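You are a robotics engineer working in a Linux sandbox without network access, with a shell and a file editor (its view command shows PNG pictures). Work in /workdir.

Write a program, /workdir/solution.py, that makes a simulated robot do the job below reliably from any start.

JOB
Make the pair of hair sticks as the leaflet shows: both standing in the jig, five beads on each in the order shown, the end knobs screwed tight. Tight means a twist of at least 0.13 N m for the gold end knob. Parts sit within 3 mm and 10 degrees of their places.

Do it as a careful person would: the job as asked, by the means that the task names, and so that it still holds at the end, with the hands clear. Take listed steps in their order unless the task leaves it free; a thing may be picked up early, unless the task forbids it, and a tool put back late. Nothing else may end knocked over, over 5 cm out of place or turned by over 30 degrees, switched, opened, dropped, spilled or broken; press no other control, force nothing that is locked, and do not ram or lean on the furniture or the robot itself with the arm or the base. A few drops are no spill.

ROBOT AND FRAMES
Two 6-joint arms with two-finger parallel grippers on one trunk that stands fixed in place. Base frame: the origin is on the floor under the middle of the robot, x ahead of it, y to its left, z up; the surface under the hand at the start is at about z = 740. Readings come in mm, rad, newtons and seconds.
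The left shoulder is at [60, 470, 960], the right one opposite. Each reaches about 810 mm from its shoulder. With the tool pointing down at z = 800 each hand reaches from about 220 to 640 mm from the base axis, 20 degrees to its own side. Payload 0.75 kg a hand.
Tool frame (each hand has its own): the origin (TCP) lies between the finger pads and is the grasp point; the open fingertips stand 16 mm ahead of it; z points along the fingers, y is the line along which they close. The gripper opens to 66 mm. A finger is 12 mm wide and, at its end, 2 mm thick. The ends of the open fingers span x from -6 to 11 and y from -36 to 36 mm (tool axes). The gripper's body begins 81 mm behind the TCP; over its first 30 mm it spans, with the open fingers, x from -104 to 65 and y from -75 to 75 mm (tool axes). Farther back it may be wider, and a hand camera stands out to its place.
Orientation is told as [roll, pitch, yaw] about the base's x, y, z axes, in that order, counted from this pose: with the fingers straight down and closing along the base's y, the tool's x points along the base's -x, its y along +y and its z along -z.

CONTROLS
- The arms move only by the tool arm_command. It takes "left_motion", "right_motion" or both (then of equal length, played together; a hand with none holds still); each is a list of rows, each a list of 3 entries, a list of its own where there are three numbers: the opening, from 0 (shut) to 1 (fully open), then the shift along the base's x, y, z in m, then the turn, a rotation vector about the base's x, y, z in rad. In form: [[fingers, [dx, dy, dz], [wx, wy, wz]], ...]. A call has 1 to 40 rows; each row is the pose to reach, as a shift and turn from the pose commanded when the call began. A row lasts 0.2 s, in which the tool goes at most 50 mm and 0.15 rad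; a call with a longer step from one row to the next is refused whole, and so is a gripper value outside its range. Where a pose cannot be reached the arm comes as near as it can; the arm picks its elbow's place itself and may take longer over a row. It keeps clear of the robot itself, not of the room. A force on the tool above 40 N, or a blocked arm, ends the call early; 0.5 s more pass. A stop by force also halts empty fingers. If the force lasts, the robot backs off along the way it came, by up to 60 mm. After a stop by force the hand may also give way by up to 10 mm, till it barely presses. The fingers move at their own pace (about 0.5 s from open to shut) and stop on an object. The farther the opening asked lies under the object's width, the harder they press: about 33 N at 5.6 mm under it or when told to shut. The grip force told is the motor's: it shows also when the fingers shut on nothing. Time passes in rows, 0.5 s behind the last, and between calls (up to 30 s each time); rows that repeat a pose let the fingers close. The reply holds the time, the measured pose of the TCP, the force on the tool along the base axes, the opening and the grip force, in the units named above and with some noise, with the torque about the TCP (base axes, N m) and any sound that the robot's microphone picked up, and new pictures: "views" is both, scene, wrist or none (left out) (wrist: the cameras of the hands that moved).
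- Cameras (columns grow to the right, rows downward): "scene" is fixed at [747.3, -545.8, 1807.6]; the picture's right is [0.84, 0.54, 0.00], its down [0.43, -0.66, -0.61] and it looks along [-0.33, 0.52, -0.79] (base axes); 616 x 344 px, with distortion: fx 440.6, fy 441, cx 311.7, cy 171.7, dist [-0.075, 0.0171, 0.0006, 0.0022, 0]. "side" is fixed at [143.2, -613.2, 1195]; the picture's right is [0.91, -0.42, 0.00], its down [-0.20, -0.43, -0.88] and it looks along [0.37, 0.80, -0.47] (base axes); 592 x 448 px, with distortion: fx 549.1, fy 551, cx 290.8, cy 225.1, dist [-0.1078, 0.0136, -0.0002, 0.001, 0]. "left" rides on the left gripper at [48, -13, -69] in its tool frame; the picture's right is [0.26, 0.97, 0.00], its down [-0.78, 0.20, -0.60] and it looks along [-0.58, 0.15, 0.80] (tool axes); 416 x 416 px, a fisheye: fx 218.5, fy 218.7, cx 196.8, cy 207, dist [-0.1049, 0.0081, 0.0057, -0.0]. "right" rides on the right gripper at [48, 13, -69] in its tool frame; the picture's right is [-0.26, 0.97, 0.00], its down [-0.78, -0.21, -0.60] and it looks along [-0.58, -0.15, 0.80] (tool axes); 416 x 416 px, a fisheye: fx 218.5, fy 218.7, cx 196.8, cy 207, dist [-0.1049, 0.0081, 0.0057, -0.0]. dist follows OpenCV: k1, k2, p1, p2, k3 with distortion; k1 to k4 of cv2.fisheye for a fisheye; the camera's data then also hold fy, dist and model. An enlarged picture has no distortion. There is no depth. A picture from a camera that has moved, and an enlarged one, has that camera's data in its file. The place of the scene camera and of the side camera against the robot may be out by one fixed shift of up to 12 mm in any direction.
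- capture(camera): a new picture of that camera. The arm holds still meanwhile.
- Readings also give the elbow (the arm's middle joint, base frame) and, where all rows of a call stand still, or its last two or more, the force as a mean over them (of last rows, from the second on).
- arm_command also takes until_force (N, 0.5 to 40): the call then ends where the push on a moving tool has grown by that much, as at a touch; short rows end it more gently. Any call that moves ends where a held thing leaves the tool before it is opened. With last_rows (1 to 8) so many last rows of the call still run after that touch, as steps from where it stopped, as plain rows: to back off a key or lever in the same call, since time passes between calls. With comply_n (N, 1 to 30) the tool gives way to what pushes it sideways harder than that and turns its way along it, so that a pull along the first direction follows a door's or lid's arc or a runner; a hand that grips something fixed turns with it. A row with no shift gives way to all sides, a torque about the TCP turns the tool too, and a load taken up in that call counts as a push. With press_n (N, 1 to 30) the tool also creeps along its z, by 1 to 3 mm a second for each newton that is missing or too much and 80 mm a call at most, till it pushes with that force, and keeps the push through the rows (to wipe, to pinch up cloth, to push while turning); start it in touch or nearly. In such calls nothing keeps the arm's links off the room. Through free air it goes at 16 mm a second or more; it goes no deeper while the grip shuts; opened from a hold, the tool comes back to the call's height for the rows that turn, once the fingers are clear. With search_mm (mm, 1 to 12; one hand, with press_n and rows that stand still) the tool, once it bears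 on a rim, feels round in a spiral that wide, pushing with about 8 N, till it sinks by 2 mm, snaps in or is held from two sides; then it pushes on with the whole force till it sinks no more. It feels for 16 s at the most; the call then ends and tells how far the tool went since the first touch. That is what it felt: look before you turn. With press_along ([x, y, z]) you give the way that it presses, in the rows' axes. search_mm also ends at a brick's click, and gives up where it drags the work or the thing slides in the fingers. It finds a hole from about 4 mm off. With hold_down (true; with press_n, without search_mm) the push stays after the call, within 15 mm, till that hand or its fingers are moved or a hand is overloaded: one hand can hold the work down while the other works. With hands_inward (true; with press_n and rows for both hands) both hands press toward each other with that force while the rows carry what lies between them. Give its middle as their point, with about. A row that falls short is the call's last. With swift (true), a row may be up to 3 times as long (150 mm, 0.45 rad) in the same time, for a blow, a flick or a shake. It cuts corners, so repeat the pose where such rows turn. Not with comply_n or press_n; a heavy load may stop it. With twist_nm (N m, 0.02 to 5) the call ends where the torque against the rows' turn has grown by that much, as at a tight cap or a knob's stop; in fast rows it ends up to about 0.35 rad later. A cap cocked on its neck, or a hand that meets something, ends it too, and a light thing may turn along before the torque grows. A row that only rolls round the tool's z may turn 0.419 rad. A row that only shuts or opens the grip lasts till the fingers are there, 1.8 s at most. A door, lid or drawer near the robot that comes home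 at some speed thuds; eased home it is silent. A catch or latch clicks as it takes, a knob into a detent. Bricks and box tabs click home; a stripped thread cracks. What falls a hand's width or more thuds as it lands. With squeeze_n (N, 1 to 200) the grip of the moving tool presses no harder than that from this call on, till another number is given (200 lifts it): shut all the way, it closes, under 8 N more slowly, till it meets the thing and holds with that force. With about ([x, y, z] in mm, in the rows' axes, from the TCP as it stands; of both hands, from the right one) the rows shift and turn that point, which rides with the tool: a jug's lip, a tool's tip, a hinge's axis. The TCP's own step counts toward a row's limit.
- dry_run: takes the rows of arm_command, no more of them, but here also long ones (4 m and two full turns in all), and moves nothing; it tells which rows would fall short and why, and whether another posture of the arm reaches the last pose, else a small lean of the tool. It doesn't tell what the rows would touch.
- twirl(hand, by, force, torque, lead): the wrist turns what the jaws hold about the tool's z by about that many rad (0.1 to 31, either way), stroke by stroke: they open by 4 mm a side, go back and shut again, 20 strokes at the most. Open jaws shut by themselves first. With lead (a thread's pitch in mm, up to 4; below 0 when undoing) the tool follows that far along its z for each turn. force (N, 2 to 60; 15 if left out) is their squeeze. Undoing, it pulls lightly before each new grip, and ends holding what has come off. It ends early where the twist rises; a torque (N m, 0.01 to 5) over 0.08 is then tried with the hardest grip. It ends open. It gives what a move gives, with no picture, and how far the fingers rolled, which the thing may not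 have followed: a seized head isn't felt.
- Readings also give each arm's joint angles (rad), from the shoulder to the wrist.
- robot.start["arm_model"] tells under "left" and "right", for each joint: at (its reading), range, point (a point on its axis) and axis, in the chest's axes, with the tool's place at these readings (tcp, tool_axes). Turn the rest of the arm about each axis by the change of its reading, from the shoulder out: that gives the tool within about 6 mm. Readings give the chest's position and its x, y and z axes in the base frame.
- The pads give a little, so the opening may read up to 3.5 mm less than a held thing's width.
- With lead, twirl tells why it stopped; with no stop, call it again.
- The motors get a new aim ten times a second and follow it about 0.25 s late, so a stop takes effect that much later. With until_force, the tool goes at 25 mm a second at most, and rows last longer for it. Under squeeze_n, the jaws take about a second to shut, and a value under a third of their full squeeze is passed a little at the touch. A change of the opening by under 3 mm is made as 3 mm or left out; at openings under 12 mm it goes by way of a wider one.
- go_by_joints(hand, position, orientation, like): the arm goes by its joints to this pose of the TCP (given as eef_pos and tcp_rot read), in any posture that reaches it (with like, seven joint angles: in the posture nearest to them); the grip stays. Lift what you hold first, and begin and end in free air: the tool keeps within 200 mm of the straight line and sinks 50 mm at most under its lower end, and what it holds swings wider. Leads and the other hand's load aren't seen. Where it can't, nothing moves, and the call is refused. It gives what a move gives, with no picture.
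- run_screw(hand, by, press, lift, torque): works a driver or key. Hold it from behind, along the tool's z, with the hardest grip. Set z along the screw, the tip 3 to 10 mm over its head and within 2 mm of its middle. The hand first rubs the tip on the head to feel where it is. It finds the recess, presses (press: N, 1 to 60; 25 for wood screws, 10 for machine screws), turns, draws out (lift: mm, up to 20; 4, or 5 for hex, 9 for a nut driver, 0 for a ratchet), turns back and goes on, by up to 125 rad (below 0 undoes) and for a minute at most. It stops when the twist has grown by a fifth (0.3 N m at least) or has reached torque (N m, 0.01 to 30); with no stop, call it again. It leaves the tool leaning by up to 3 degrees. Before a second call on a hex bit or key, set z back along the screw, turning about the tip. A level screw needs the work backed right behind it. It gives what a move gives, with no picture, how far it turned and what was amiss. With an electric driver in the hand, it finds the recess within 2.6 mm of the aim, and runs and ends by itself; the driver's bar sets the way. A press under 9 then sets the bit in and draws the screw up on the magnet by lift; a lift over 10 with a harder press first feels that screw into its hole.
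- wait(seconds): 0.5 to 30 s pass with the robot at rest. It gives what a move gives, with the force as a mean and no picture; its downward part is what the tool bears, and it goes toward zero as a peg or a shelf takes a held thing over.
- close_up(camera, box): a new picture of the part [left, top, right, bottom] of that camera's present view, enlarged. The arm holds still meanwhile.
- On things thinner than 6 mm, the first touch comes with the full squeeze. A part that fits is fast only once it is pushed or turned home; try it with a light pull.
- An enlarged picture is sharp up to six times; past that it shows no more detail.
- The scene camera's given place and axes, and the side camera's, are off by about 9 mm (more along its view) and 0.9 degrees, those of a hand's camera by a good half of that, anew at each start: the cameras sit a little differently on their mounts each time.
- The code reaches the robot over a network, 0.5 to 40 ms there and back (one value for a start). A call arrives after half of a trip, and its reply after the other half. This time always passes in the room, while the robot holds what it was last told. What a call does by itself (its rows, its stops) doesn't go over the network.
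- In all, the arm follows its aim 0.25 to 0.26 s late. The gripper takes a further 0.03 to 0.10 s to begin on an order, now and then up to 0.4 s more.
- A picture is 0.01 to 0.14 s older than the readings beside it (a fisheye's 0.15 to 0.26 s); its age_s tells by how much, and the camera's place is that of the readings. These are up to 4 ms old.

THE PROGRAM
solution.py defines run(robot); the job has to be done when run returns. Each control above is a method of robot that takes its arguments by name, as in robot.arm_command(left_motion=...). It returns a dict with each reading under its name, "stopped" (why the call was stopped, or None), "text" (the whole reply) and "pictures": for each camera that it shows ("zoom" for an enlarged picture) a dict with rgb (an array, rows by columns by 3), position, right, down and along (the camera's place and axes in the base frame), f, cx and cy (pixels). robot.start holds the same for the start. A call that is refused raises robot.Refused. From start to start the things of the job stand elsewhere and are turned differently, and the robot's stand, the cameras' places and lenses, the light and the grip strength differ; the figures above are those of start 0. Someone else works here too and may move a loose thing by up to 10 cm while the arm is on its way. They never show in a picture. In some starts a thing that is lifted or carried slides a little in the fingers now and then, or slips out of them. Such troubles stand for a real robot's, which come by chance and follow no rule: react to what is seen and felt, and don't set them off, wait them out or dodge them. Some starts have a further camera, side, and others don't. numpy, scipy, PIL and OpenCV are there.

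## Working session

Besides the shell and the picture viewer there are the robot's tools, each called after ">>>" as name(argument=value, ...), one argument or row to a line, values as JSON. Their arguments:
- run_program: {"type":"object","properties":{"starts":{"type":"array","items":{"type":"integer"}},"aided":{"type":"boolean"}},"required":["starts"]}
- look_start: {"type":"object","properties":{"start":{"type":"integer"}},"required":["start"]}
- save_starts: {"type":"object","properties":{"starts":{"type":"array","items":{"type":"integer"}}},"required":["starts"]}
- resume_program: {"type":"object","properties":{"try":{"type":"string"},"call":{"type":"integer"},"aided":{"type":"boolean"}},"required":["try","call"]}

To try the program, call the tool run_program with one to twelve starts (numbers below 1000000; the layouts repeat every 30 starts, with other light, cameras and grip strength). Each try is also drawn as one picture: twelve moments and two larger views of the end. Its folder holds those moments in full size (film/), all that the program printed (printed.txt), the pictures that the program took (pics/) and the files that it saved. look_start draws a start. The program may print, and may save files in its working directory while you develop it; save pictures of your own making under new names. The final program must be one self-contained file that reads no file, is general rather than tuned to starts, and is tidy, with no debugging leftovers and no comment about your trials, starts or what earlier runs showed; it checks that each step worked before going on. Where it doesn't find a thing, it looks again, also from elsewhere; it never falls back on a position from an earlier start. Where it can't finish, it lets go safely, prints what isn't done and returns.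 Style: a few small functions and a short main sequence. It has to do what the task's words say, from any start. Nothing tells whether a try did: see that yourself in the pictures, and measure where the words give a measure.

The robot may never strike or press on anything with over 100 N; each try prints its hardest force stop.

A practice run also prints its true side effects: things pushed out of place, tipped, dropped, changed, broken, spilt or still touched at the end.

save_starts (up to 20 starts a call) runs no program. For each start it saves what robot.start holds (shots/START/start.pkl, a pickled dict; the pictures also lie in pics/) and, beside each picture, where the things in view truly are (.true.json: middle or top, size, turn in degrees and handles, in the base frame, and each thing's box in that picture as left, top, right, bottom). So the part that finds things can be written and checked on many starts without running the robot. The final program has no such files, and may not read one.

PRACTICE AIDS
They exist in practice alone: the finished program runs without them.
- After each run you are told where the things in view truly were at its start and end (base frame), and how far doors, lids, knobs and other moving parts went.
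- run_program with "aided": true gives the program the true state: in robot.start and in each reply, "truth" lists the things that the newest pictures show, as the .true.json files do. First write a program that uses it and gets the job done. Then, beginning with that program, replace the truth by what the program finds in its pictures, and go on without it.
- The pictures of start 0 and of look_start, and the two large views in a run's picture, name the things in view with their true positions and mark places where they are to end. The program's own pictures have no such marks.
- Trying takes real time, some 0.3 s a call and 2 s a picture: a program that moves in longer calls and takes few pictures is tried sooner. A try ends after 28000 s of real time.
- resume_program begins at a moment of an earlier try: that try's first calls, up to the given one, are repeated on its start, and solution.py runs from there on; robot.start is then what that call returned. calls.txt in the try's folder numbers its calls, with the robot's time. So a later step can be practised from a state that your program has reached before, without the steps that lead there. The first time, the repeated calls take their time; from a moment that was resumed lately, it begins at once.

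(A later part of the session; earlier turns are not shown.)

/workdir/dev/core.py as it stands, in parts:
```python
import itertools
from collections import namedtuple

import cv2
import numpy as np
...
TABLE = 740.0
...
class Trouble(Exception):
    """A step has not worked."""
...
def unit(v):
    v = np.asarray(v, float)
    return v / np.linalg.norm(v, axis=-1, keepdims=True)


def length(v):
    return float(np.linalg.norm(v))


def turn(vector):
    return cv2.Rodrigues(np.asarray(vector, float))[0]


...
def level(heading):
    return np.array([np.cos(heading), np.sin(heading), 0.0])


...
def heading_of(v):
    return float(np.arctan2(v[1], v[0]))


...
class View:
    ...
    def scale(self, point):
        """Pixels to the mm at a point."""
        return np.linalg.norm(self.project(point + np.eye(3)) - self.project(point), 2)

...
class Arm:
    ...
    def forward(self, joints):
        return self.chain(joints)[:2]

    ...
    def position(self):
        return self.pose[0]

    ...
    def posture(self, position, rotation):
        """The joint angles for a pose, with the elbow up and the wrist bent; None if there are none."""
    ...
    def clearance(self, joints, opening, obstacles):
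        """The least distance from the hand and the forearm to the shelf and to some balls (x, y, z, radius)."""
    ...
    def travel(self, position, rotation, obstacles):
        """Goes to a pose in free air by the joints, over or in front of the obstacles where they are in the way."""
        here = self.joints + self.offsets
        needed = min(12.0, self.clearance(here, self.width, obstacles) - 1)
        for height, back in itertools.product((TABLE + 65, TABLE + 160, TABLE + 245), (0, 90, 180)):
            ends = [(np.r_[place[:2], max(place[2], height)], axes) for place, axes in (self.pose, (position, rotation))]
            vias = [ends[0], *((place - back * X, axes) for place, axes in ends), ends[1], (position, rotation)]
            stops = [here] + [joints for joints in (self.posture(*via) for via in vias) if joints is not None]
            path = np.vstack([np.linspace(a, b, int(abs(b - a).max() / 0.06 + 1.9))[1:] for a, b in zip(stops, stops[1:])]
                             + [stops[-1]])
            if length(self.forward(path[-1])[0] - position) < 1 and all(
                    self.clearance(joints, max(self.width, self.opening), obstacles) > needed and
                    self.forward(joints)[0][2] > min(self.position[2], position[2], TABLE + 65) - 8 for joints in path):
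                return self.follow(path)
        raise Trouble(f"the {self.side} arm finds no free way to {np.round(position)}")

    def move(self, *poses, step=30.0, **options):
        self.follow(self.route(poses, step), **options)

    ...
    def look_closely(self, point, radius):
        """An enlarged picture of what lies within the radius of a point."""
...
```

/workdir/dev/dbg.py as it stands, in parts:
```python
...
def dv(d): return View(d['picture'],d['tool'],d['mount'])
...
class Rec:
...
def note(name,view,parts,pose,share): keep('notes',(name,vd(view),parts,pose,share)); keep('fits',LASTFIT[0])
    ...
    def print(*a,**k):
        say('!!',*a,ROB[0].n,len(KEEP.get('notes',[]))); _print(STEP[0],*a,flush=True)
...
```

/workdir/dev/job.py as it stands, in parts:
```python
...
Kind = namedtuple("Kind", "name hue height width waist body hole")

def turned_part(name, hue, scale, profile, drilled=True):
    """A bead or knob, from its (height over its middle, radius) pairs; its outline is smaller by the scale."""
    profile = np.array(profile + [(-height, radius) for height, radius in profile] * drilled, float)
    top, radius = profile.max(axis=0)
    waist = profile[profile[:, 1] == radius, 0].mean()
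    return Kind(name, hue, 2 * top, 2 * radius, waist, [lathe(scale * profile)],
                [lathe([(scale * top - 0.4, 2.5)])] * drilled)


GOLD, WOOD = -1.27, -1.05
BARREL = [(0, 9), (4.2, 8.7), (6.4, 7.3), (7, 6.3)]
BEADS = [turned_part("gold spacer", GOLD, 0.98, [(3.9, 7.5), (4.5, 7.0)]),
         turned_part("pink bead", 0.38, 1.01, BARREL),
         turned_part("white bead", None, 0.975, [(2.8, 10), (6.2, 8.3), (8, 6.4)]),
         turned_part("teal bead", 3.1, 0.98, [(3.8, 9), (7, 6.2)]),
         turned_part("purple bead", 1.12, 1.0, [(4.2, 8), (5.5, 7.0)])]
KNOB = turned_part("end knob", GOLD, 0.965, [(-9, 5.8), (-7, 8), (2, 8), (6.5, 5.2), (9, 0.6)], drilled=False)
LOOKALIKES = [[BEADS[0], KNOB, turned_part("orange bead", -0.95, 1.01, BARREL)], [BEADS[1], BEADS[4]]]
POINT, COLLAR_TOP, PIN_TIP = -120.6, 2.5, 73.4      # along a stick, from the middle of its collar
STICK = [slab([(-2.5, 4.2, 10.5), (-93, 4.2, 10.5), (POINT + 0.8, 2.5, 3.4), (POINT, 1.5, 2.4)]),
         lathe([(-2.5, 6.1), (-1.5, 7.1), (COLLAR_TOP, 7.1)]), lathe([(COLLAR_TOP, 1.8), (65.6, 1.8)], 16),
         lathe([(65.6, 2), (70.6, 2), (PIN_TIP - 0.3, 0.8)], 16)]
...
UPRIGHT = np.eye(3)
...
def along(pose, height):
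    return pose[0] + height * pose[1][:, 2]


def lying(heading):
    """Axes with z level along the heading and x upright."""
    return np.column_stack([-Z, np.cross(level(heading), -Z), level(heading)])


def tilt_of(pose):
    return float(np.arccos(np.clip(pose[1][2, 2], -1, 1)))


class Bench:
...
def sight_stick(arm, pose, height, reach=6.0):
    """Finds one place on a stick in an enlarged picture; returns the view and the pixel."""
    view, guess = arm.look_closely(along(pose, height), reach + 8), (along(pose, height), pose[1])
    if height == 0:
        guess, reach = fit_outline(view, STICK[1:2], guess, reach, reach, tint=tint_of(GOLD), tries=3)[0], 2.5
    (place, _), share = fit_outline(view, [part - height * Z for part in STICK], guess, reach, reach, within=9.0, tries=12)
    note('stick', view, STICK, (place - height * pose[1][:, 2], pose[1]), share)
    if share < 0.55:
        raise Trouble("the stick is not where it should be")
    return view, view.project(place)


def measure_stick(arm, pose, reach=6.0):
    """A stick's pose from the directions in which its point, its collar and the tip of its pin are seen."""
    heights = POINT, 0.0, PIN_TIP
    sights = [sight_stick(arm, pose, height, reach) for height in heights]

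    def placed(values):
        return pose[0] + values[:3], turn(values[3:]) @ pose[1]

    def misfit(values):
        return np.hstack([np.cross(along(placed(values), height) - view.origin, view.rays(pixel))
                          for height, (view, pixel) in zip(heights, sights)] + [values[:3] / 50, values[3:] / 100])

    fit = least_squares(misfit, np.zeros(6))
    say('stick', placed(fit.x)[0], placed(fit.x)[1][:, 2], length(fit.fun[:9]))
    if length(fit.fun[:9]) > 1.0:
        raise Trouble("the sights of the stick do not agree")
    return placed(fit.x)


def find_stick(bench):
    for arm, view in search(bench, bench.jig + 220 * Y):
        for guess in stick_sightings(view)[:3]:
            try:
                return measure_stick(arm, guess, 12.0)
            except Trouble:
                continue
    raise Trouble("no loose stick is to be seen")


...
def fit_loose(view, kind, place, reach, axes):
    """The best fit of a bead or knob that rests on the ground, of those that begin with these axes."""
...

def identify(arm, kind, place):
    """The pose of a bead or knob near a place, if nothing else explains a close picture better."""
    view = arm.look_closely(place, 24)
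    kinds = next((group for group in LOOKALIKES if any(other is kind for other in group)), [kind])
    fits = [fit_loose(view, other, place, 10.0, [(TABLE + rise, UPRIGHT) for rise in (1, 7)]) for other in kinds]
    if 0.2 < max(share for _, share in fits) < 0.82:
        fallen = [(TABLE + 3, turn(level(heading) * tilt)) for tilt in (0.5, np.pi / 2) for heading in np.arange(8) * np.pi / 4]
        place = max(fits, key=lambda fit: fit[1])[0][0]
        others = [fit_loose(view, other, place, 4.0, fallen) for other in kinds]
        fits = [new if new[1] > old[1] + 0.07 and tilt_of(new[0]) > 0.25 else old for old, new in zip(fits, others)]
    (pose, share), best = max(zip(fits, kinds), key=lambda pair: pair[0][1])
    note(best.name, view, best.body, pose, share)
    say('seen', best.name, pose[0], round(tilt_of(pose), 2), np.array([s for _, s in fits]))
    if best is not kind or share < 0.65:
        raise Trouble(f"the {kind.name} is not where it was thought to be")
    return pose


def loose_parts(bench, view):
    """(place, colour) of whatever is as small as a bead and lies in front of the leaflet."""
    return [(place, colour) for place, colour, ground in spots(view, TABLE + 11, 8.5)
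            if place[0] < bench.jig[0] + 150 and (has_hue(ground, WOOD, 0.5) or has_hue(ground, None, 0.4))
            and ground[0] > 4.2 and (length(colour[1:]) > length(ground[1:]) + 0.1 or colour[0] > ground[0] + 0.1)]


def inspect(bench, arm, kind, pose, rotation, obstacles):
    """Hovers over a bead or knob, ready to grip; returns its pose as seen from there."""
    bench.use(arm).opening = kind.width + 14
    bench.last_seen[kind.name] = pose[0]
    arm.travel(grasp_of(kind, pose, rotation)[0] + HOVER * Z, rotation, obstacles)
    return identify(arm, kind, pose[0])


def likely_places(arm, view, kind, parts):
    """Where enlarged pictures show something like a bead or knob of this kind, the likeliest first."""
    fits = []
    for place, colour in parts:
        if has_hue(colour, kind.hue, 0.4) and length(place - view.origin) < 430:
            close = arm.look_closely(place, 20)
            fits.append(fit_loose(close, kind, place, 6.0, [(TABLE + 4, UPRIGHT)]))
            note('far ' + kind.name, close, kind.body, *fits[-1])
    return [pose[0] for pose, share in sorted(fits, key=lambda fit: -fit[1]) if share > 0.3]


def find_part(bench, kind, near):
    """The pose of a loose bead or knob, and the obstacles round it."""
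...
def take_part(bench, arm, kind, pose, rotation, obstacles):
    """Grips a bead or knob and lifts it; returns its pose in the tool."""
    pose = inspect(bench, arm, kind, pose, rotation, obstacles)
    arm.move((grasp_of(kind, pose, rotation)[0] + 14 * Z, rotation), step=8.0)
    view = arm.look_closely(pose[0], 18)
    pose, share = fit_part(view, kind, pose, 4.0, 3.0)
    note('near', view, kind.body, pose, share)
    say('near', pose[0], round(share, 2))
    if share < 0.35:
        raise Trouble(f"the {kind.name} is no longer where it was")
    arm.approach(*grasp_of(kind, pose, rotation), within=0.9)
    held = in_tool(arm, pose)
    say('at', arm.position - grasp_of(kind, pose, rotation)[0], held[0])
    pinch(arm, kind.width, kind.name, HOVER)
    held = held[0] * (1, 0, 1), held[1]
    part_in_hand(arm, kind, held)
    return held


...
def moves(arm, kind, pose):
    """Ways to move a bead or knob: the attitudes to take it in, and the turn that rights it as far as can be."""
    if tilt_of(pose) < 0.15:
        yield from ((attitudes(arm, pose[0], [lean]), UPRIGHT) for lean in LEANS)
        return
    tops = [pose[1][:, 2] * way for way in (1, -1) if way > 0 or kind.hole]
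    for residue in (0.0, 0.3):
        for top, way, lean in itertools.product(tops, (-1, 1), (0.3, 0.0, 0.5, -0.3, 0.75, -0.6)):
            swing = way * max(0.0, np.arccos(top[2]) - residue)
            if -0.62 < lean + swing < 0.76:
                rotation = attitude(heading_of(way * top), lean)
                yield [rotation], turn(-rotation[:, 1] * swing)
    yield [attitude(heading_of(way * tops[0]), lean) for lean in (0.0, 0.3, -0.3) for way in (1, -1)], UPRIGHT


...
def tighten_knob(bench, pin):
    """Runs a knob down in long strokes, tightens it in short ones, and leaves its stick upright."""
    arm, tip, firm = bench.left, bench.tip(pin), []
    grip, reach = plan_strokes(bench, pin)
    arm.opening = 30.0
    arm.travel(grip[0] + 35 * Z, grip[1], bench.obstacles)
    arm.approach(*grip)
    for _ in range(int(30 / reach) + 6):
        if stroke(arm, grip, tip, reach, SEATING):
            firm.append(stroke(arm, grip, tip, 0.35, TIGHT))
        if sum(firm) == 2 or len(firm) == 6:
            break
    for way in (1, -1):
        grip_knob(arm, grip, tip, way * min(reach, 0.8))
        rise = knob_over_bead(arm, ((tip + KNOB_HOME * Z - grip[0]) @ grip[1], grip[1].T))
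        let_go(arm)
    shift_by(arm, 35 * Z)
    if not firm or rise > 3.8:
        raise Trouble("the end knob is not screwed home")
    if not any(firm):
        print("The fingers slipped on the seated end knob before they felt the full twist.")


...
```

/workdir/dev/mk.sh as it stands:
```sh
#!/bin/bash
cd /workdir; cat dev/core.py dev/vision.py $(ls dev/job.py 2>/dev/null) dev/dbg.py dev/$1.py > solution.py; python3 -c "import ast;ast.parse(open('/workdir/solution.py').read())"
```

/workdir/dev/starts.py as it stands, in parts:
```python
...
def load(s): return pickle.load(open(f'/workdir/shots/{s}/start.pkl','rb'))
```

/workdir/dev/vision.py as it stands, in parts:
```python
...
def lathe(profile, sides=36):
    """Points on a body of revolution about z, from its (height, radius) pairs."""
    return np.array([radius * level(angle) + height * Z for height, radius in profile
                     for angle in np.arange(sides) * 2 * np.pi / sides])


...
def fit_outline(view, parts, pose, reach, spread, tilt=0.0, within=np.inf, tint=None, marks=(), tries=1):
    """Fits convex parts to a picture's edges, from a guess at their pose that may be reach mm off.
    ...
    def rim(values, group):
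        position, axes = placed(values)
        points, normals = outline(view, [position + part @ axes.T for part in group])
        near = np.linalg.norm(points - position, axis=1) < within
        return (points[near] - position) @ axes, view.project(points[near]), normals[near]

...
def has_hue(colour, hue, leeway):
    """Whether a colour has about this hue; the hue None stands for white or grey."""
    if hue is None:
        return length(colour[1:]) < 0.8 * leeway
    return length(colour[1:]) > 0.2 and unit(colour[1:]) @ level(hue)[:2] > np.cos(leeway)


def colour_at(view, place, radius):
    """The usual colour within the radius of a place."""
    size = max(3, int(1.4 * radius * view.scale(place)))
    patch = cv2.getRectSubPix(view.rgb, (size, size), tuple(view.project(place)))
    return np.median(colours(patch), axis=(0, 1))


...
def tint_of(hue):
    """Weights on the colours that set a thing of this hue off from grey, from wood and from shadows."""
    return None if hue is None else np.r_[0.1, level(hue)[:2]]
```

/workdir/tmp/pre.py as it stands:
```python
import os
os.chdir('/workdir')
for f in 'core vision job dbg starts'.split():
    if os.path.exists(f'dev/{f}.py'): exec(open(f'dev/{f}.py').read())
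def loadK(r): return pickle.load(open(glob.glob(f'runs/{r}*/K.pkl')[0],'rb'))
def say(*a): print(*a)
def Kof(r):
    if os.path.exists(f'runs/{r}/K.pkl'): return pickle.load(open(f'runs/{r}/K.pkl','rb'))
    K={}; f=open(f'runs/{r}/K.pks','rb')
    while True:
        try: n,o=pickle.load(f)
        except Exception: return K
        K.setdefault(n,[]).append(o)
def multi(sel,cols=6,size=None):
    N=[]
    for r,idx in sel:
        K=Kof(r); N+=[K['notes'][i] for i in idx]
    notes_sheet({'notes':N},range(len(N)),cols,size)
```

```bash
cd /workdir; cp dev/job.py dev/job_v4.py; python3 - <<'E'
import re
s=open('dev/job.py').read()
def rep(a,b,n=1):
    global s
    assert s.count(a)>=1,a
    s=s.replace(a,b)
rep('''def turned_part(name, hue, scale, profile, drilled=True):
    """A bead or knob, from its (height over its middle, radius) pairs; its outline is smaller by the scale."""
    profile = np.array(profile + [(-height, radius) for height, radius in profile] * drilled, float)
    top, radius = profile.max(axis=0)
    waist = profile[profile[:, 1] == radius, 0].mean()
    return Kind(name, hue, 2 * top, 2 * radius, waist, [lathe(scale * profile)],
                [lathe([(scale * top - 0.4, 2.5)])] * drilled)
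''','''def turned_part(name, hue, scale, profile, hole=(0.8, 2.3)):
    """A bead or knob, from its (height over its middle, radius) pairs and the (depth, radius) of its hole's rim.

    Its outline in a picture is smaller by the scale. What has a hole through it looks the same either way up.
    """
    profile = np.array(profile + [(-height, radius) for height, radius in profile if hole], float)
    top, radius = profile.max(axis=0)
    waist = profile[profile[:, 1] == radius, 0].mean()
    return Kind(name, hue, 2 * top, 2 * radius, waist, [lathe(scale * profile)],
                [lathe([(scale * top - hole[0], hole[1])])] if hole else [])
''')
rep('[(3.9, 7.5), (4.5, 7.0)]),','[(3.9, 7.5), (4.5, 7.0)], hole=(0.3, 2.7)),')
rep('drilled=False','hole=None')
rep('''    if height == 0:
        guess, reach = fit_outline(view, STICK[1:2], guess, reach, reach, tint=tint_of(GOLD), tries=3)[0], 2.5
    (place, _), share = fit_outline(view, [part - height * Z for part in STICK], guess, reach, reach, within=9.0, tries=12)
    note('stick', view, STICK, (place - height * pose[1][:, 2], pose[1]), share)
    if share < 0.55:
''','''    at_collar = height == 0
    if at_collar:
        (place, _), _ = fit_outline(view, STICK[1:2], guess, reach, reach, tint=tint_of(GOLD), tries=3)
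        guess = view.origin + unit(place - view.origin) * length(guess[0] - view.origin), guess[1]
    (place, _), share = fit_outline(view, [part - height * Z for part in STICK], guess, 2.5 if at_collar else reach,
                                    reach, within=9.0, tries=12)
    note('stick', view, STICK, (place - height * pose[1][:, 2], pose[1]), share)
    if share < (0.4 if at_collar else 0.6):
''')
rep('''def measure_stick(arm, pose, reach=6.0):
    """A stick's pose from the directions in which its point, its collar and the tip of its pin are seen."""
    heights = POINT, 0.0, PIN_TIP
    sights = [sight_stick(arm, pose, height, reach) for height in heights]
''','''def measure_stick(arm, pose, reach=6.0, needed=2):
    """A stick's pose from the directions in which its point, its collar and the tip of its pin are seen."""
    sights = {POINT: sight_stick(arm, pose, POINT, reach)}
    for height in (0.0, PIN_TIP):
        with suppress(Trouble):
            sights[height] = sight_stick(arm, pose, height, reach)
''')
rep('''for height, (view, pixel) in zip(heights, sights)] + [values[:3] / 50, values[3:] / 100])''','''for height, (view, pixel) in sights.items()] + [values[:3] / 50, values[3:] / 100])''')
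rep('''    say('stick', placed(fit.x)[0], placed(fit.x)[1][:, 2], length(fit.fun[:9]))
    if length(fit.fun[:9]) > 1.0:
''','''    say('stick', placed(fit.x)[0], placed(fit.x)[1][:, 2], length(fit.fun[:-6]), len(sights))
    if len(sights) < needed or length(fit.fun[:-6]) > 1.0:
''')
rep('return measure_stick(arm, guess, 12.0)','return measure_stick(arm, guess, 12.0, needed=3)')
rep('''        if sum(firm) == 2 or len(firm) == 6:''','''        if len(firm) >= (3 if any(firm) else 6):''')
open('dev/job.py','w').write(s)
s=open('dev/core.py').read()
rep('from collections import namedtuple\n','from collections import namedtuple\nfrom contextlib import suppress\n')
rep('''        here = self.joints + self.offsets
        needed = min(12.0, self.clearance(here, self.width, obstacles) - 1)
''','''        here, goal, opening = self.joints + self.offsets, self.posture(position, rotation), max(self.width, self.opening)
        if goal is None:
            raise Trouble(f"the {self.side} arm cannot reach {np.round(position)}")
        needed = min(13.0, self.clearance(here, opening, obstacles), max(3.0, self.clearance(goal, opening, obstacles))) - 1
''')
rep('''            if length(self.forward(path[-1])[0] - position) < 1 and all(
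                    self.clearance(joints, max(self.width, self.opening), obstacles) > needed and
                    self.forward(joints)[0][2] > min(self.position[2], position[2], TABLE + 65) - 8 for joints in path):''','''            if all(self.clearance(joints, opening, obstacles) > needed and
                   self.forward(joints)[0][2] > min(self.position[2], position[2], TABLE + 65) - 8 for joints in path):''')
open('dev/core.py','w').write(s)
E
cat > tmp/t20.py <<'E'
exec(open('/workdir/tmp/pre.py').read())
B=pickle.load(open('tmp/beads.pkl','rb')); KN=pickle.load(open('tmp/knobs.pkl','rb'))
print([ (k,len(v)) for k,v in B.items()], len(KN), set(x[2] for x in KN), set(b[2] for b in B['gold spacer']))
k=BEADS[0]
def dark(v,p):
    top=along(p,4.4); ring=top+lathe([(0,5.0)],12)@p[1].T
    r=np.median([colour_at(v,q,0.6)[0] for q in ring]); return colour_at(v,top,1.2)[0]-r
FALL=lambda t:[(TABLE+3, turn(level(h)*t)) for h in np.arange(8)*np.pi/4]
for b in [b for b in B[k.name] if b[2]=='id']:
    v=dv(b[3]); p,sh=fit_loose(v,k,b[4][0],4.,[(TABLE+r,UPRIGHT) for r in (1,7)])
    o=[fit_loose(v,KNOB,p[0],4.,h)[1] for h in ([(TABLE+r,UPRIGHT) for r in (1,7)],FALL(np.pi/2),FALL(.5))]
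    o2=[fit_loose(v,k,p[0],4.,h)[1] for h in (FALL(np.pi/2),FALL(.5))]
    print('spacer',b[0],b[1],'%.2f dark %.2f'%(sh,dark(v,p)),'knob',np.array(o),'sp fallen',np.array(o2))
for s,i,name,d,pose in [x for x in KN if x[2]=='end knob']:
    v=dv(d); p,sh=fit_loose(v,k,pose[0],4.,[(TABLE+r,UPRIGHT) for r in (1,7)])
    print('knob',s,i,'%.2f dark %.2f'%(sh,dark(v,p)))
E
time python3 tmp/t20.py
```

```text
[('gold spacer', 121), ('pink bead', 102), ('white bead', 108), ('teal bead', 92), ('purple bead', 92)] 105 {'held', 'far end knob', 'near', 'end knob'} {'held', 'on', 'near', 'id'}
spacer 61 58 0.77 dark -0.70 knob [0.75 0.49 0.85] sp fallen [0.39 0.78]
spacer 61 59 0.79 dark -0.65 knob [0.76 0.46 0.96] sp fallen [0.36 0.8 ]
spacer 61 62 0.91 dark -1.06 knob [0.64 0.31 0.46] sp fallen [0.21 0.92]
spacer 61 63 0.87 dark -1.03 knob [0.25 0.41 0.39] sp fallen [0.78 0.71]
spacer 61 72 0.78 dark -0.76 knob [0.75 0.47 0.88] sp fallen [0.41 0.75]
spacer 61 73 0.80 dark -0.97 knob [0.79 0.51 0.73] sp fallen [0.55 0.72]
spacer 61 76 0.78 dark -0.83 knob [0.37 0.4  0.54] sp fallen [0.48 0.74]
spacer 61 77 0.75 dark -1.05 knob [0.4  0.43 0.47] sp fallen [0.53 0.74]
spacer 63 48 0.78 dark -0.89 knob [0.68 0.49 0.74] sp fallen [0.52 0.79]
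spacer 63 49 0.79 dark -1.70 knob [0.68 0.48 0.65] sp fallen [0.56 0.74]
spacer 63 52 0.80 dark -0.90 knob [0.35 0.42 0.53] sp fallen [0.59 0.68]
spacer 63 53 0.73 dark -1.54 knob [0.35 0.39 0.47] sp fallen [0.44 0.61]
spacer 63 62 0.74 dark -0.86 knob [0.62 0.5  0.66] sp fallen [0.43 0.8 ]
spacer 63 65 0.74 dark -0.86 knob [0.64 0.49 0.65] sp fallen [0.42 0.77]
spacer 63 66 0.79 dark -1.08 knob [0.69 0.49 0.68] sp fallen [0.61 0.8 ]
spacer 63 69 0.79 dark -0.88 knob [0.36 0.42 0.54] sp fallen [0.58 0.7 ]
spacer 63 70 0.77 dark -1.53 knob [0.34 0.4  0.48] sp fallen [0.5  0.68]
spacer 65 48 0.79 dark -0.85 knob [0.65 0.49 0.56] sp fallen [0.41 0.84]
spacer 65 49 0.80 dark -1.00 knob [0.71 0.49 0.73] sp fallen [0.59 0.7 ]
spacer 65 52 0.74 dark -0.52 knob [0.49 0.36 0.83] sp fallen [0.37 0.86]
spacer 65 53 0.74 dark -1.70 knob [0.49 0.44 0.59] sp fallen [0.59 0.78]
spacer 65 56 0.73 dark -0.60 knob [0.59 0.39 0.88] sp fallen [0.33 0.81]
spacer 65 57 0.81 dark -1.00 knob [0.5  0.42 0.6 ] sp fallen [0.57 0.78]
spacer 65 66 0.78 dark -1.15 knob [0.53 0.46 0.5 ] sp fallen [0.57 0.71]
spacer 65 67 0.79 dark -1.12 knob [0.47 0.48 0.55] sp fallen [0.59 0.69]
spacer 65 76 0.81 dark -1.01 knob [0.7  0.48 0.7 ] sp fallen [0.57 0.83]
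spacer 65 77 0.74 dark -1.71 knob [0.64 0.46 0.66] sp fallen [0.51 0.76]
spacer 65 80 0.80 dark -0.88 knob [0.37 0.41 0.59] sp fallen [0.56 0.77]
spacer 65 81 0.79 dark -1.19 knob [0.54 0.47 0.53] sp fallen [0.62 0.75]
spacer 68 48 0.81 dark -1.09 knob [0.75 0.48 0.6 ] sp fallen [0.59 0.75]
spacer 68 49 0.80 dark -1.18 knob [0.72 0.5  0.64] sp fallen [0.57 0.77]
spacer 68 52 0.78 dark -0.72 knob [0.4  0.43 0.55] sp fallen [0.53 0.65]
spacer 68 53 0.78 dark -1.48 knob [0.39 0.44 0.5 ] sp fallen [0.58 0.72]
spacer 68 62 0.81 dark -1.03 knob [0.72 0.48 0.61] sp fallen [0.57 0.75]
spacer 68 63 0.77 dark -1.08 knob [0.7  0.49 0.47] sp fallen [0.58 0.77]
spacer 68 66 0.78 dark -0.71 knob [0.39 0.41 0.55] sp fallen [0.51 0.66]
spacer 68 67 0.75 dark -1.49 knob [0.42 0.45 0.45] sp fallen [0.55 0.68]
spacer 73 48 0.81 dark -0.98 knob [0.57 0.48 0.6 ] sp fallen [0.56 0.82]
spacer 73 49 0.78 dark -1.28 knob [0.55 0.48 0.58] sp fallen [0.58 0.79]
spacer 73 52 0.76 dark -0.80 knob [0.37 0.41 0.59] sp fallen [0.57 0.76]
spacer 73 53 0.82 dark -1.22 knob [0.53 0.41 0.63] sp fallen [0.55 0.71]
spacer 73 62 0.87 dark -1.38 knob [0.59 0.35 0.94] sp fallen [0.2  0.86]
spacer 73 63 0.78 dark -1.04 knob [0.6  0.47 0.61] sp fallen [0.56 0.78]
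spacer 73 66 0.78 dark -0.84 knob [0.4  0.41 0.44] sp fallen [0.51 0.77]
spacer 73 67 0.81 dark -1.25 knob [0.54 0.44 0.63] sp fallen [0.56 0.74]
spacer 79 48 0.81 dark -0.92 knob [0.75 0.5  0.63] sp fallen [0.52 0.7 ]
spacer 79 49 0.74 dark -1.45 knob [0.71 0.49 0.6 ] sp fallen [0.58 0.76]
spacer 79 58 0.83 dark -0.95 knob [0.71 0.48 0.68] sp fallen [0.62 0.84]
spacer 79 59 0.78 dark -0.97 knob [0.7  0.48 0.57] sp fallen [0.55 0.79]
knob 61 203 0.09 dark 0.25
knob 61 204 0.42 dark 0.65
knob 61 218 0.02 dark 0.03
knob 61 219 0.34 dark -0.20
knob 61 222 0.49 dark -0.08
knob 61 223 0.73 dark 0.23
knob 63 63 0.75 dark -0.58
knob 63 194 0.47 dark 0.01
knob 63 195 0.02 dark 0.25
knob 63 209 0.13 dark -0.28
knob 63 228 0.13 dark -0.26
knob 63 261 0.17 dark 0.07
knob 63 278 0.15 dark -0.28
knob 63 295 0.16 dark 0.09
knob 63 313 0.13 dark -0.27
knob 65 60 0.75 dark -0.57
knob 65 207 0.01 dark -0.16
knob 65 208 0.02 dark -0.04
knob 65 226 0.34 dark -0.14
knob 65 227 0.57 dark 0.05
knob 65 230 0.67 dark 0.28
knob 65 231 0.74 dark 0.19
knob 73 189 0.39 dark -0.07
knob 73 190 0.37 dark -0.10
knob 73 206 0.25 dark 0.01
knob 73 207 0.25 dark -0.05
knob 73 214 0.25 dark 0.04
knob 73 215 0.23 dark 0.07
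knob 73 220 0.14 dark 0.06
knob 73 221 0.22 dark -0.00
knob 73 226 0.18 dark -0.05
knob 73 227 0.21 dark 0.02
knob 73 232 0.13 dark 0.10
knob 73 233 0.25 dark 0.02
knob 73 238 0.16 dark 0.16
knob 73 239 0.20 dark 0.01
knob 73 245 0.24 dark 0.17
knob 73 246 0.17 dark 0.64
knob 79 157 0.54 dark 0.59
knob 79 158 0.51 dark 0.61
knob 79 173 0.43 dark 0.03
knob 79 174 0.46 dark -0.03
real	2m58.766s
user	2m46.797s
sys	0m9.773s
```

```bash
cd /workdir; python3 - <<'E'
s=open('dev/job.py').read()
def rep(a,b,n=1):
    global s
    assert s.count(a)>=1,a
    s=s.replace(a,b)
a=s.index('def identify(arm'); b=s.index('def loose_parts')
s=s[:a]+'''def hole_shown(view, kind, pose):
    """From 1 where the middle of a bead's top is much darker than the ring round it, to -1 where it is brighter."""
    top = along(pose, kind.height / 2)
    ring = np.median([colour_at(view, top + point, 0.6)[0] for point in lathe([(0, 5.0)], 12)])
    return float(np.clip(2 * (ring - colour_at(view, top, 1.2)[0]), -1, 1))


def rest_pose(view, kind, place, reach):
    """How a bead or knob rests near a place, and how well that fits: upright, or else on its side or leaning."""
    pose, share = fit_loose(view, kind, place, reach, [(TABLE + rise, UPRIGHT) for rise in (1, 7)])
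    if kind.hole and share > 0.3:
        share += 0.15 * hole_shown(view, kind, pose)
    for tilt, doubt in ((np.pi / 2, 0.03), (0.5, 0.1)):
        if share < 0.82 and has_hue(colour_at(view, pose[0], kind.width / 2), kind.hue, 0.4):
            fallen, fit = fit_loose(view, kind, pose[0], 6.0, [(TABLE + 3, turn(level(heading) * tilt))
                                                               for heading in np.arange(8) * np.pi / 4])
            if fit - doubt > share and tilt_of(fallen) > 0.25:
                pose, share = fallen, fit - doubt
    return pose, share


def identify(arm, kind, place):
    """The pose of a bead or knob near a place, if nothing else explains a close picture better."""
    view = arm.look_closely(place, 24)
    kinds = next((group for group in LOOKALIKES if any(other is kind for other in group)), [kind])
    fits = [rest_pose(view, other, place, 10.0) for other in kinds]
    (pose, share), best = max(zip(fits, kinds), key=lambda pair: pair[0][1])
    note(best.name, view, best.body, pose, share)
    say('seen', best.name, pose[0], round(tilt_of(pose), 2), round(heading_of(pose[1][:, 2]), 2), np.array([s for _, s in fits]))
    if best is not kind or share < 0.65:
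        raise Trouble(f"the {kind.name} is not where it was thought to be")
    return pose


'''+s[b:]
rep('fits.append(fit_loose(close, kind, place, 6.0, [(TABLE + 4, UPRIGHT)]))','fits.append(rest_pose(close, kind, place, 6.0))')
rep('if share > 0.3]\n\n\ndef find_part','if share > 0.4]\n\n\ndef find_part')
rep('''    pose = inspect(bench, arm, kind, pose, rotation, obstacles)
    arm.move((grasp_of''','''    planned, pose = pose[1][:, 2], inspect(bench, arm, kind, pose, rotation, obstacles)
    if max(planned @ pose[1][:, 2] * way for way in ways_up(kind)) < np.cos(0.35):
        raise Trouble(f"the {kind.name} does not lie as it did")
    arm.move((grasp_of''')
rep('''tops = [pose[1][:, 2] * way for way in (1, -1) if way > 0 or kind.hole]''','''tops = [pose[1][:, 2] * way for way in ways_up(kind)]''')
rep('''def lying(heading):''','''def ways_up(kind):
    return (1, -1) if kind.hole else (1,)


def lying(heading):''')
open('dev/job.py','w').write(s)
E
cat > tmp/t21.py <<'E'
exec(open('/workdir/tmp/pre.py').read())
import multiprocessing as mp
cv2.setNumThreads(1)
B=pickle.load(open('tmp/beads.pkl','rb')); KN=pickle.load(open('tmp/knobs.pkl','rb'))
def job(a):
    tag,k,d,place=a; v=dv(d); rng=np.random.default_rng(int(abs(place[0])*100)); place=place+np.r_[rng.uniform(-4,4,2),0]
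    kinds=next((g for g in LOOKALIKES if any(o is k for o in g)),[k]); t=time.process_time()
    f=[rest_pose(v,o,place,10.) for o in kinds]; i=int(np.argmax([x[1] for x in f]))
    return tag,k.name,kinds[i].name,np.array([x[1] for x in f]),tilt_of(f[i][0]),heading_of(f[i][0][1][:,2]),hole_shown(v,kinds[i],f[i][0]),time.process_time()-t
J=[((b[0],b[1]),k,b[3],b[4][0]) for k in BEADS for b in [b for b in B[k.name] if b[2]=='id'][::1 if k is BEADS[0] else 2]]
J+=[((s,i,name[:3]),KNOB,d,pose[0]) for s,i,name,d,pose in KN if name in('end knob','far end knob')]
with mp.Pool(os.cpu_count()) as P: R=P.map(job,J,1)
for k in BEADS:
    r=[x for x in R if x[1]==k.name]; sh=np.array([x[3].max() for x in r]); mar=np.array([np.diff(np.sort(np.r_[0,x[3]]))[-1] for x in r])
    print(k.name,len(r),'share',sh.min().round(2),sh.mean().round(2),'margin',mar.min().round(2),'hole',np.min([x[6] for x in r]).round(2),np.mean([x[6] for x in r]).round(2),'t',np.mean([x[7] for x in r]).round(1))
    for x in r:
        if x[2]!=k.name or x[4]>0.1 or x[3].max()<.75: print('   ',x)
for x in R:
    if x[1]==KNOB.name: print(x[0],x[2],x[3],'t%.2f h%.2f'%x[4:6])
E
nproc; time OMP_NUM_THREADS=1 OPENBLAS_NUM_THREADS=1 python3 tmp/t21.py
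```

```text
2
gold spacer 49 share 0.88 0.94 margin 0.88 hole 1.0 1.0 t 0.2
pink bead 20 share 0.99 1.04 margin 0.99 hole 1.0 1.0 t 0.2
white bead 27 share 1.03 1.09 margin 1.03 hole 0.87 0.98 t 0.2
teal bead 18 share 0.96 1.01 margin 0.96 hole 1.0 1.0 t 0.2
purple bead 18 share 1.0 1.05 margin 1.0 hole 1.0 1.0 t 0.2
(61, 201, 'far') end knob [0.88] t0.00 h0.00
(61, 202, 'far') end knob [0.89] t0.00 h0.00
(61, 203, 'end') end knob [0.89] t0.00 h0.00
(61, 204, 'end') end knob [0.88] t0.00 h0.00
(61, 217, 'far') end knob [0.89] t0.00 h0.00
(61, 218, 'end') end knob [0.9] t0.00 h0.00
(61, 219, 'end') end knob [0.88] t0.00 h0.00
(61, 222, 'end') end knob [0.89] t0.00 h0.00
(61, 223, 'end') end knob [0.9] t0.00 h0.00
(63, 63, 'end') end knob [0.77] t0.42 h-3.10
(63, 192, 'far') end knob [0.85] t0.00 h0.00
(63, 194, 'end') end knob [0.87] t0.00 h0.00
(63, 195, 'end') end knob [0.87] t0.00 h0.00
(63, 209, 'end') end knob [0.93] t1.57 h-1.97
(63, 228, 'end') end knob [0.93] t1.57 h-1.96
(63, 261, 'end') end knob [0.93] t1.57 h-1.96
(63, 278, 'end') end knob [0.93] t1.57 h-1.97
(63, 295, 'end') end knob [0.93] t1.57 h-1.97
(63, 313, 'end') end knob [0.93] t1.57 h-1.96
(65, 60, 'end') end knob [0.59] t0.00 h0.00
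(65, 206, 'far') end knob [0.85] t0.00 h0.00
(65, 207, 'end') end knob [0.89] t0.00 h0.00
(65, 208, 'end') end knob [0.9] t0.00 h0.00
(65, 226, 'end') end knob [0.84] t0.58 h2.76
(65, 227, 'end') end knob [0.85] t0.57 h3.07
(65, 230, 'end') end knob [0.86] t0.00 h0.00
(65, 231, 'end') end knob [0.9] t0.00 h0.00
(73, 188, 'far') end knob [0.85] t0.00 h0.00
(73, 189, 'end') end knob [0.85] t0.00 h0.00
(73, 190, 'end') end knob [0.93] t0.00 h0.00
(73, 206, 'end') end knob [0.91] t1.57 h-2.22
(73, 207, 'end') end knob [0.87] t1.57 h-2.23
(73, 214, 'end') end knob [0.91] t1.57 h-2.28
(73, 215, 'end') end knob [0.93] t1.57 h-2.28
(73, 220, 'end') end knob [0.91] t1.57 h-2.28
(73, 221, 'end') end knob [0.92] t1.57 h-2.27
(73, 226, 'end') end knob [0.92] t1.57 h-2.28
(73, 227, 'end') end knob [0.93] t1.57 h-2.28
(73, 232, 'end') end knob [0.92] t1.57 h-2.28
(73, 233, 'end') end knob [0.93] t1.57 h-2.28
(73, 238, 'end') end knob [0.91] t1.57 h-2.27
(73, 239, 'end') end knob [0.92] t1.57 h-2.28
(73, 245, 'end') end knob [0.92] t1.57 h-2.52
(73, 246, 'end') end knob [0.91] t1.57 h-2.53
(79, 155, 'far') end knob [0.8] t0.00 h0.00
(79, 156, 'far') end knob [0.84] t0.00 h0.00
(79, 157, 'end') end knob [0.83] t0.00 h0.00
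(79, 158, 'end') end knob [0.84] t0.00 h0.00
(79, 171, 'far') end knob [0.82] t0.00 h0.00
(79, 173, 'end') end knob [0.87] t0.00 h0.00
(79, 174, 'end') end knob [0.88] t0.00 h0.00
real	0m33.884s
user	1m1.165s
sys	0m3.678s
```

```bash
cd /workdir; sed -i 's/tag,k,d,place=a;/tag,k,d,place=a; k=[o for o in BEADS+[KNOB] if o.name==k.name][0];/' tmp/t21.py; sed -i 's/if x\[1\]==KNOB.name: print/if x[1]==KNOB.name and (x[2]!=KNOB.name or np.diff(np.sort(x[3]))[-1]<.25): print/' tmp/t21.py; time OMP_NUM_THREADS=1 OPENBLAS_NUM_THREADS=1 python3 tmp/t21.py
```

```text
gold spacer 49 share 0.88 0.94 margin 0.09 hole 1.0 1.0 t 3.8
pink bead 20 share 0.99 1.04 margin 0.99 hole 1.0 1.0 t 0.4
white bead 27 share 1.03 1.09 margin 1.03 hole 0.87 0.98 t 0.2
teal bead 18 share 0.96 1.01 margin 0.96 hole 1.0 1.0 t 0.2
purple bead 18 share 1.0 1.05 margin 1.0 hole 1.0 1.0 t 0.4
(61, 219, 'end') end knob [0.42 0.88 0.64] t0.00 h0.00
(61, 223, 'end') end knob [0.66 0.9  0.42] t0.00 h0.00
(63, 63, 'end') gold spacer [0.9  0.77 0.5 ] t0.00 h0.00
(63, 194, 'end') end knob [0.45 0.87 0.65] t0.00 h0.00
(65, 60, 'end') gold spacer [0.9  0.59 0.28] t0.00 h0.00
(65, 206, 'far') end knob [0.61 0.85 0.38] t0.00 h0.00
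(65, 226, 'end') end knob [0.59 0.84 0.44] t0.58 h2.76
(65, 227, 'end') end knob [0.59 0.85 0.69] t0.57 h3.07
(65, 231, 'end') end knob [0.68 0.9  0.54] t0.00 h0.00
(73, 189, 'end') end knob [0.43 0.85 0.76] t0.00 h0.00
(73, 190, 'end') end knob [0.41 0.93 0.72] t0.00 h0.00
(79, 158, 'end') end knob [0.23 0.84 0.6 ] t0.00 h0.00
(79, 173, 'end') end knob [0.44 0.87 0.67] t0.00 h0.00
(79, 174, 'end') end knob [0.52 0.88 0.68] t0.00 h0.00
real	3m47.990s
user	7m4.149s
sys	0m22.984s
```

```bash
cd /workdir; dev/mk.sh w; rm -f runs/03*/K.pks runs/04[01]*/K.pks; rm -rf runs/03*/pics; df -h . | tail -1
```

```text
/dev/vda        252G  4.2G   77G   6% /
```

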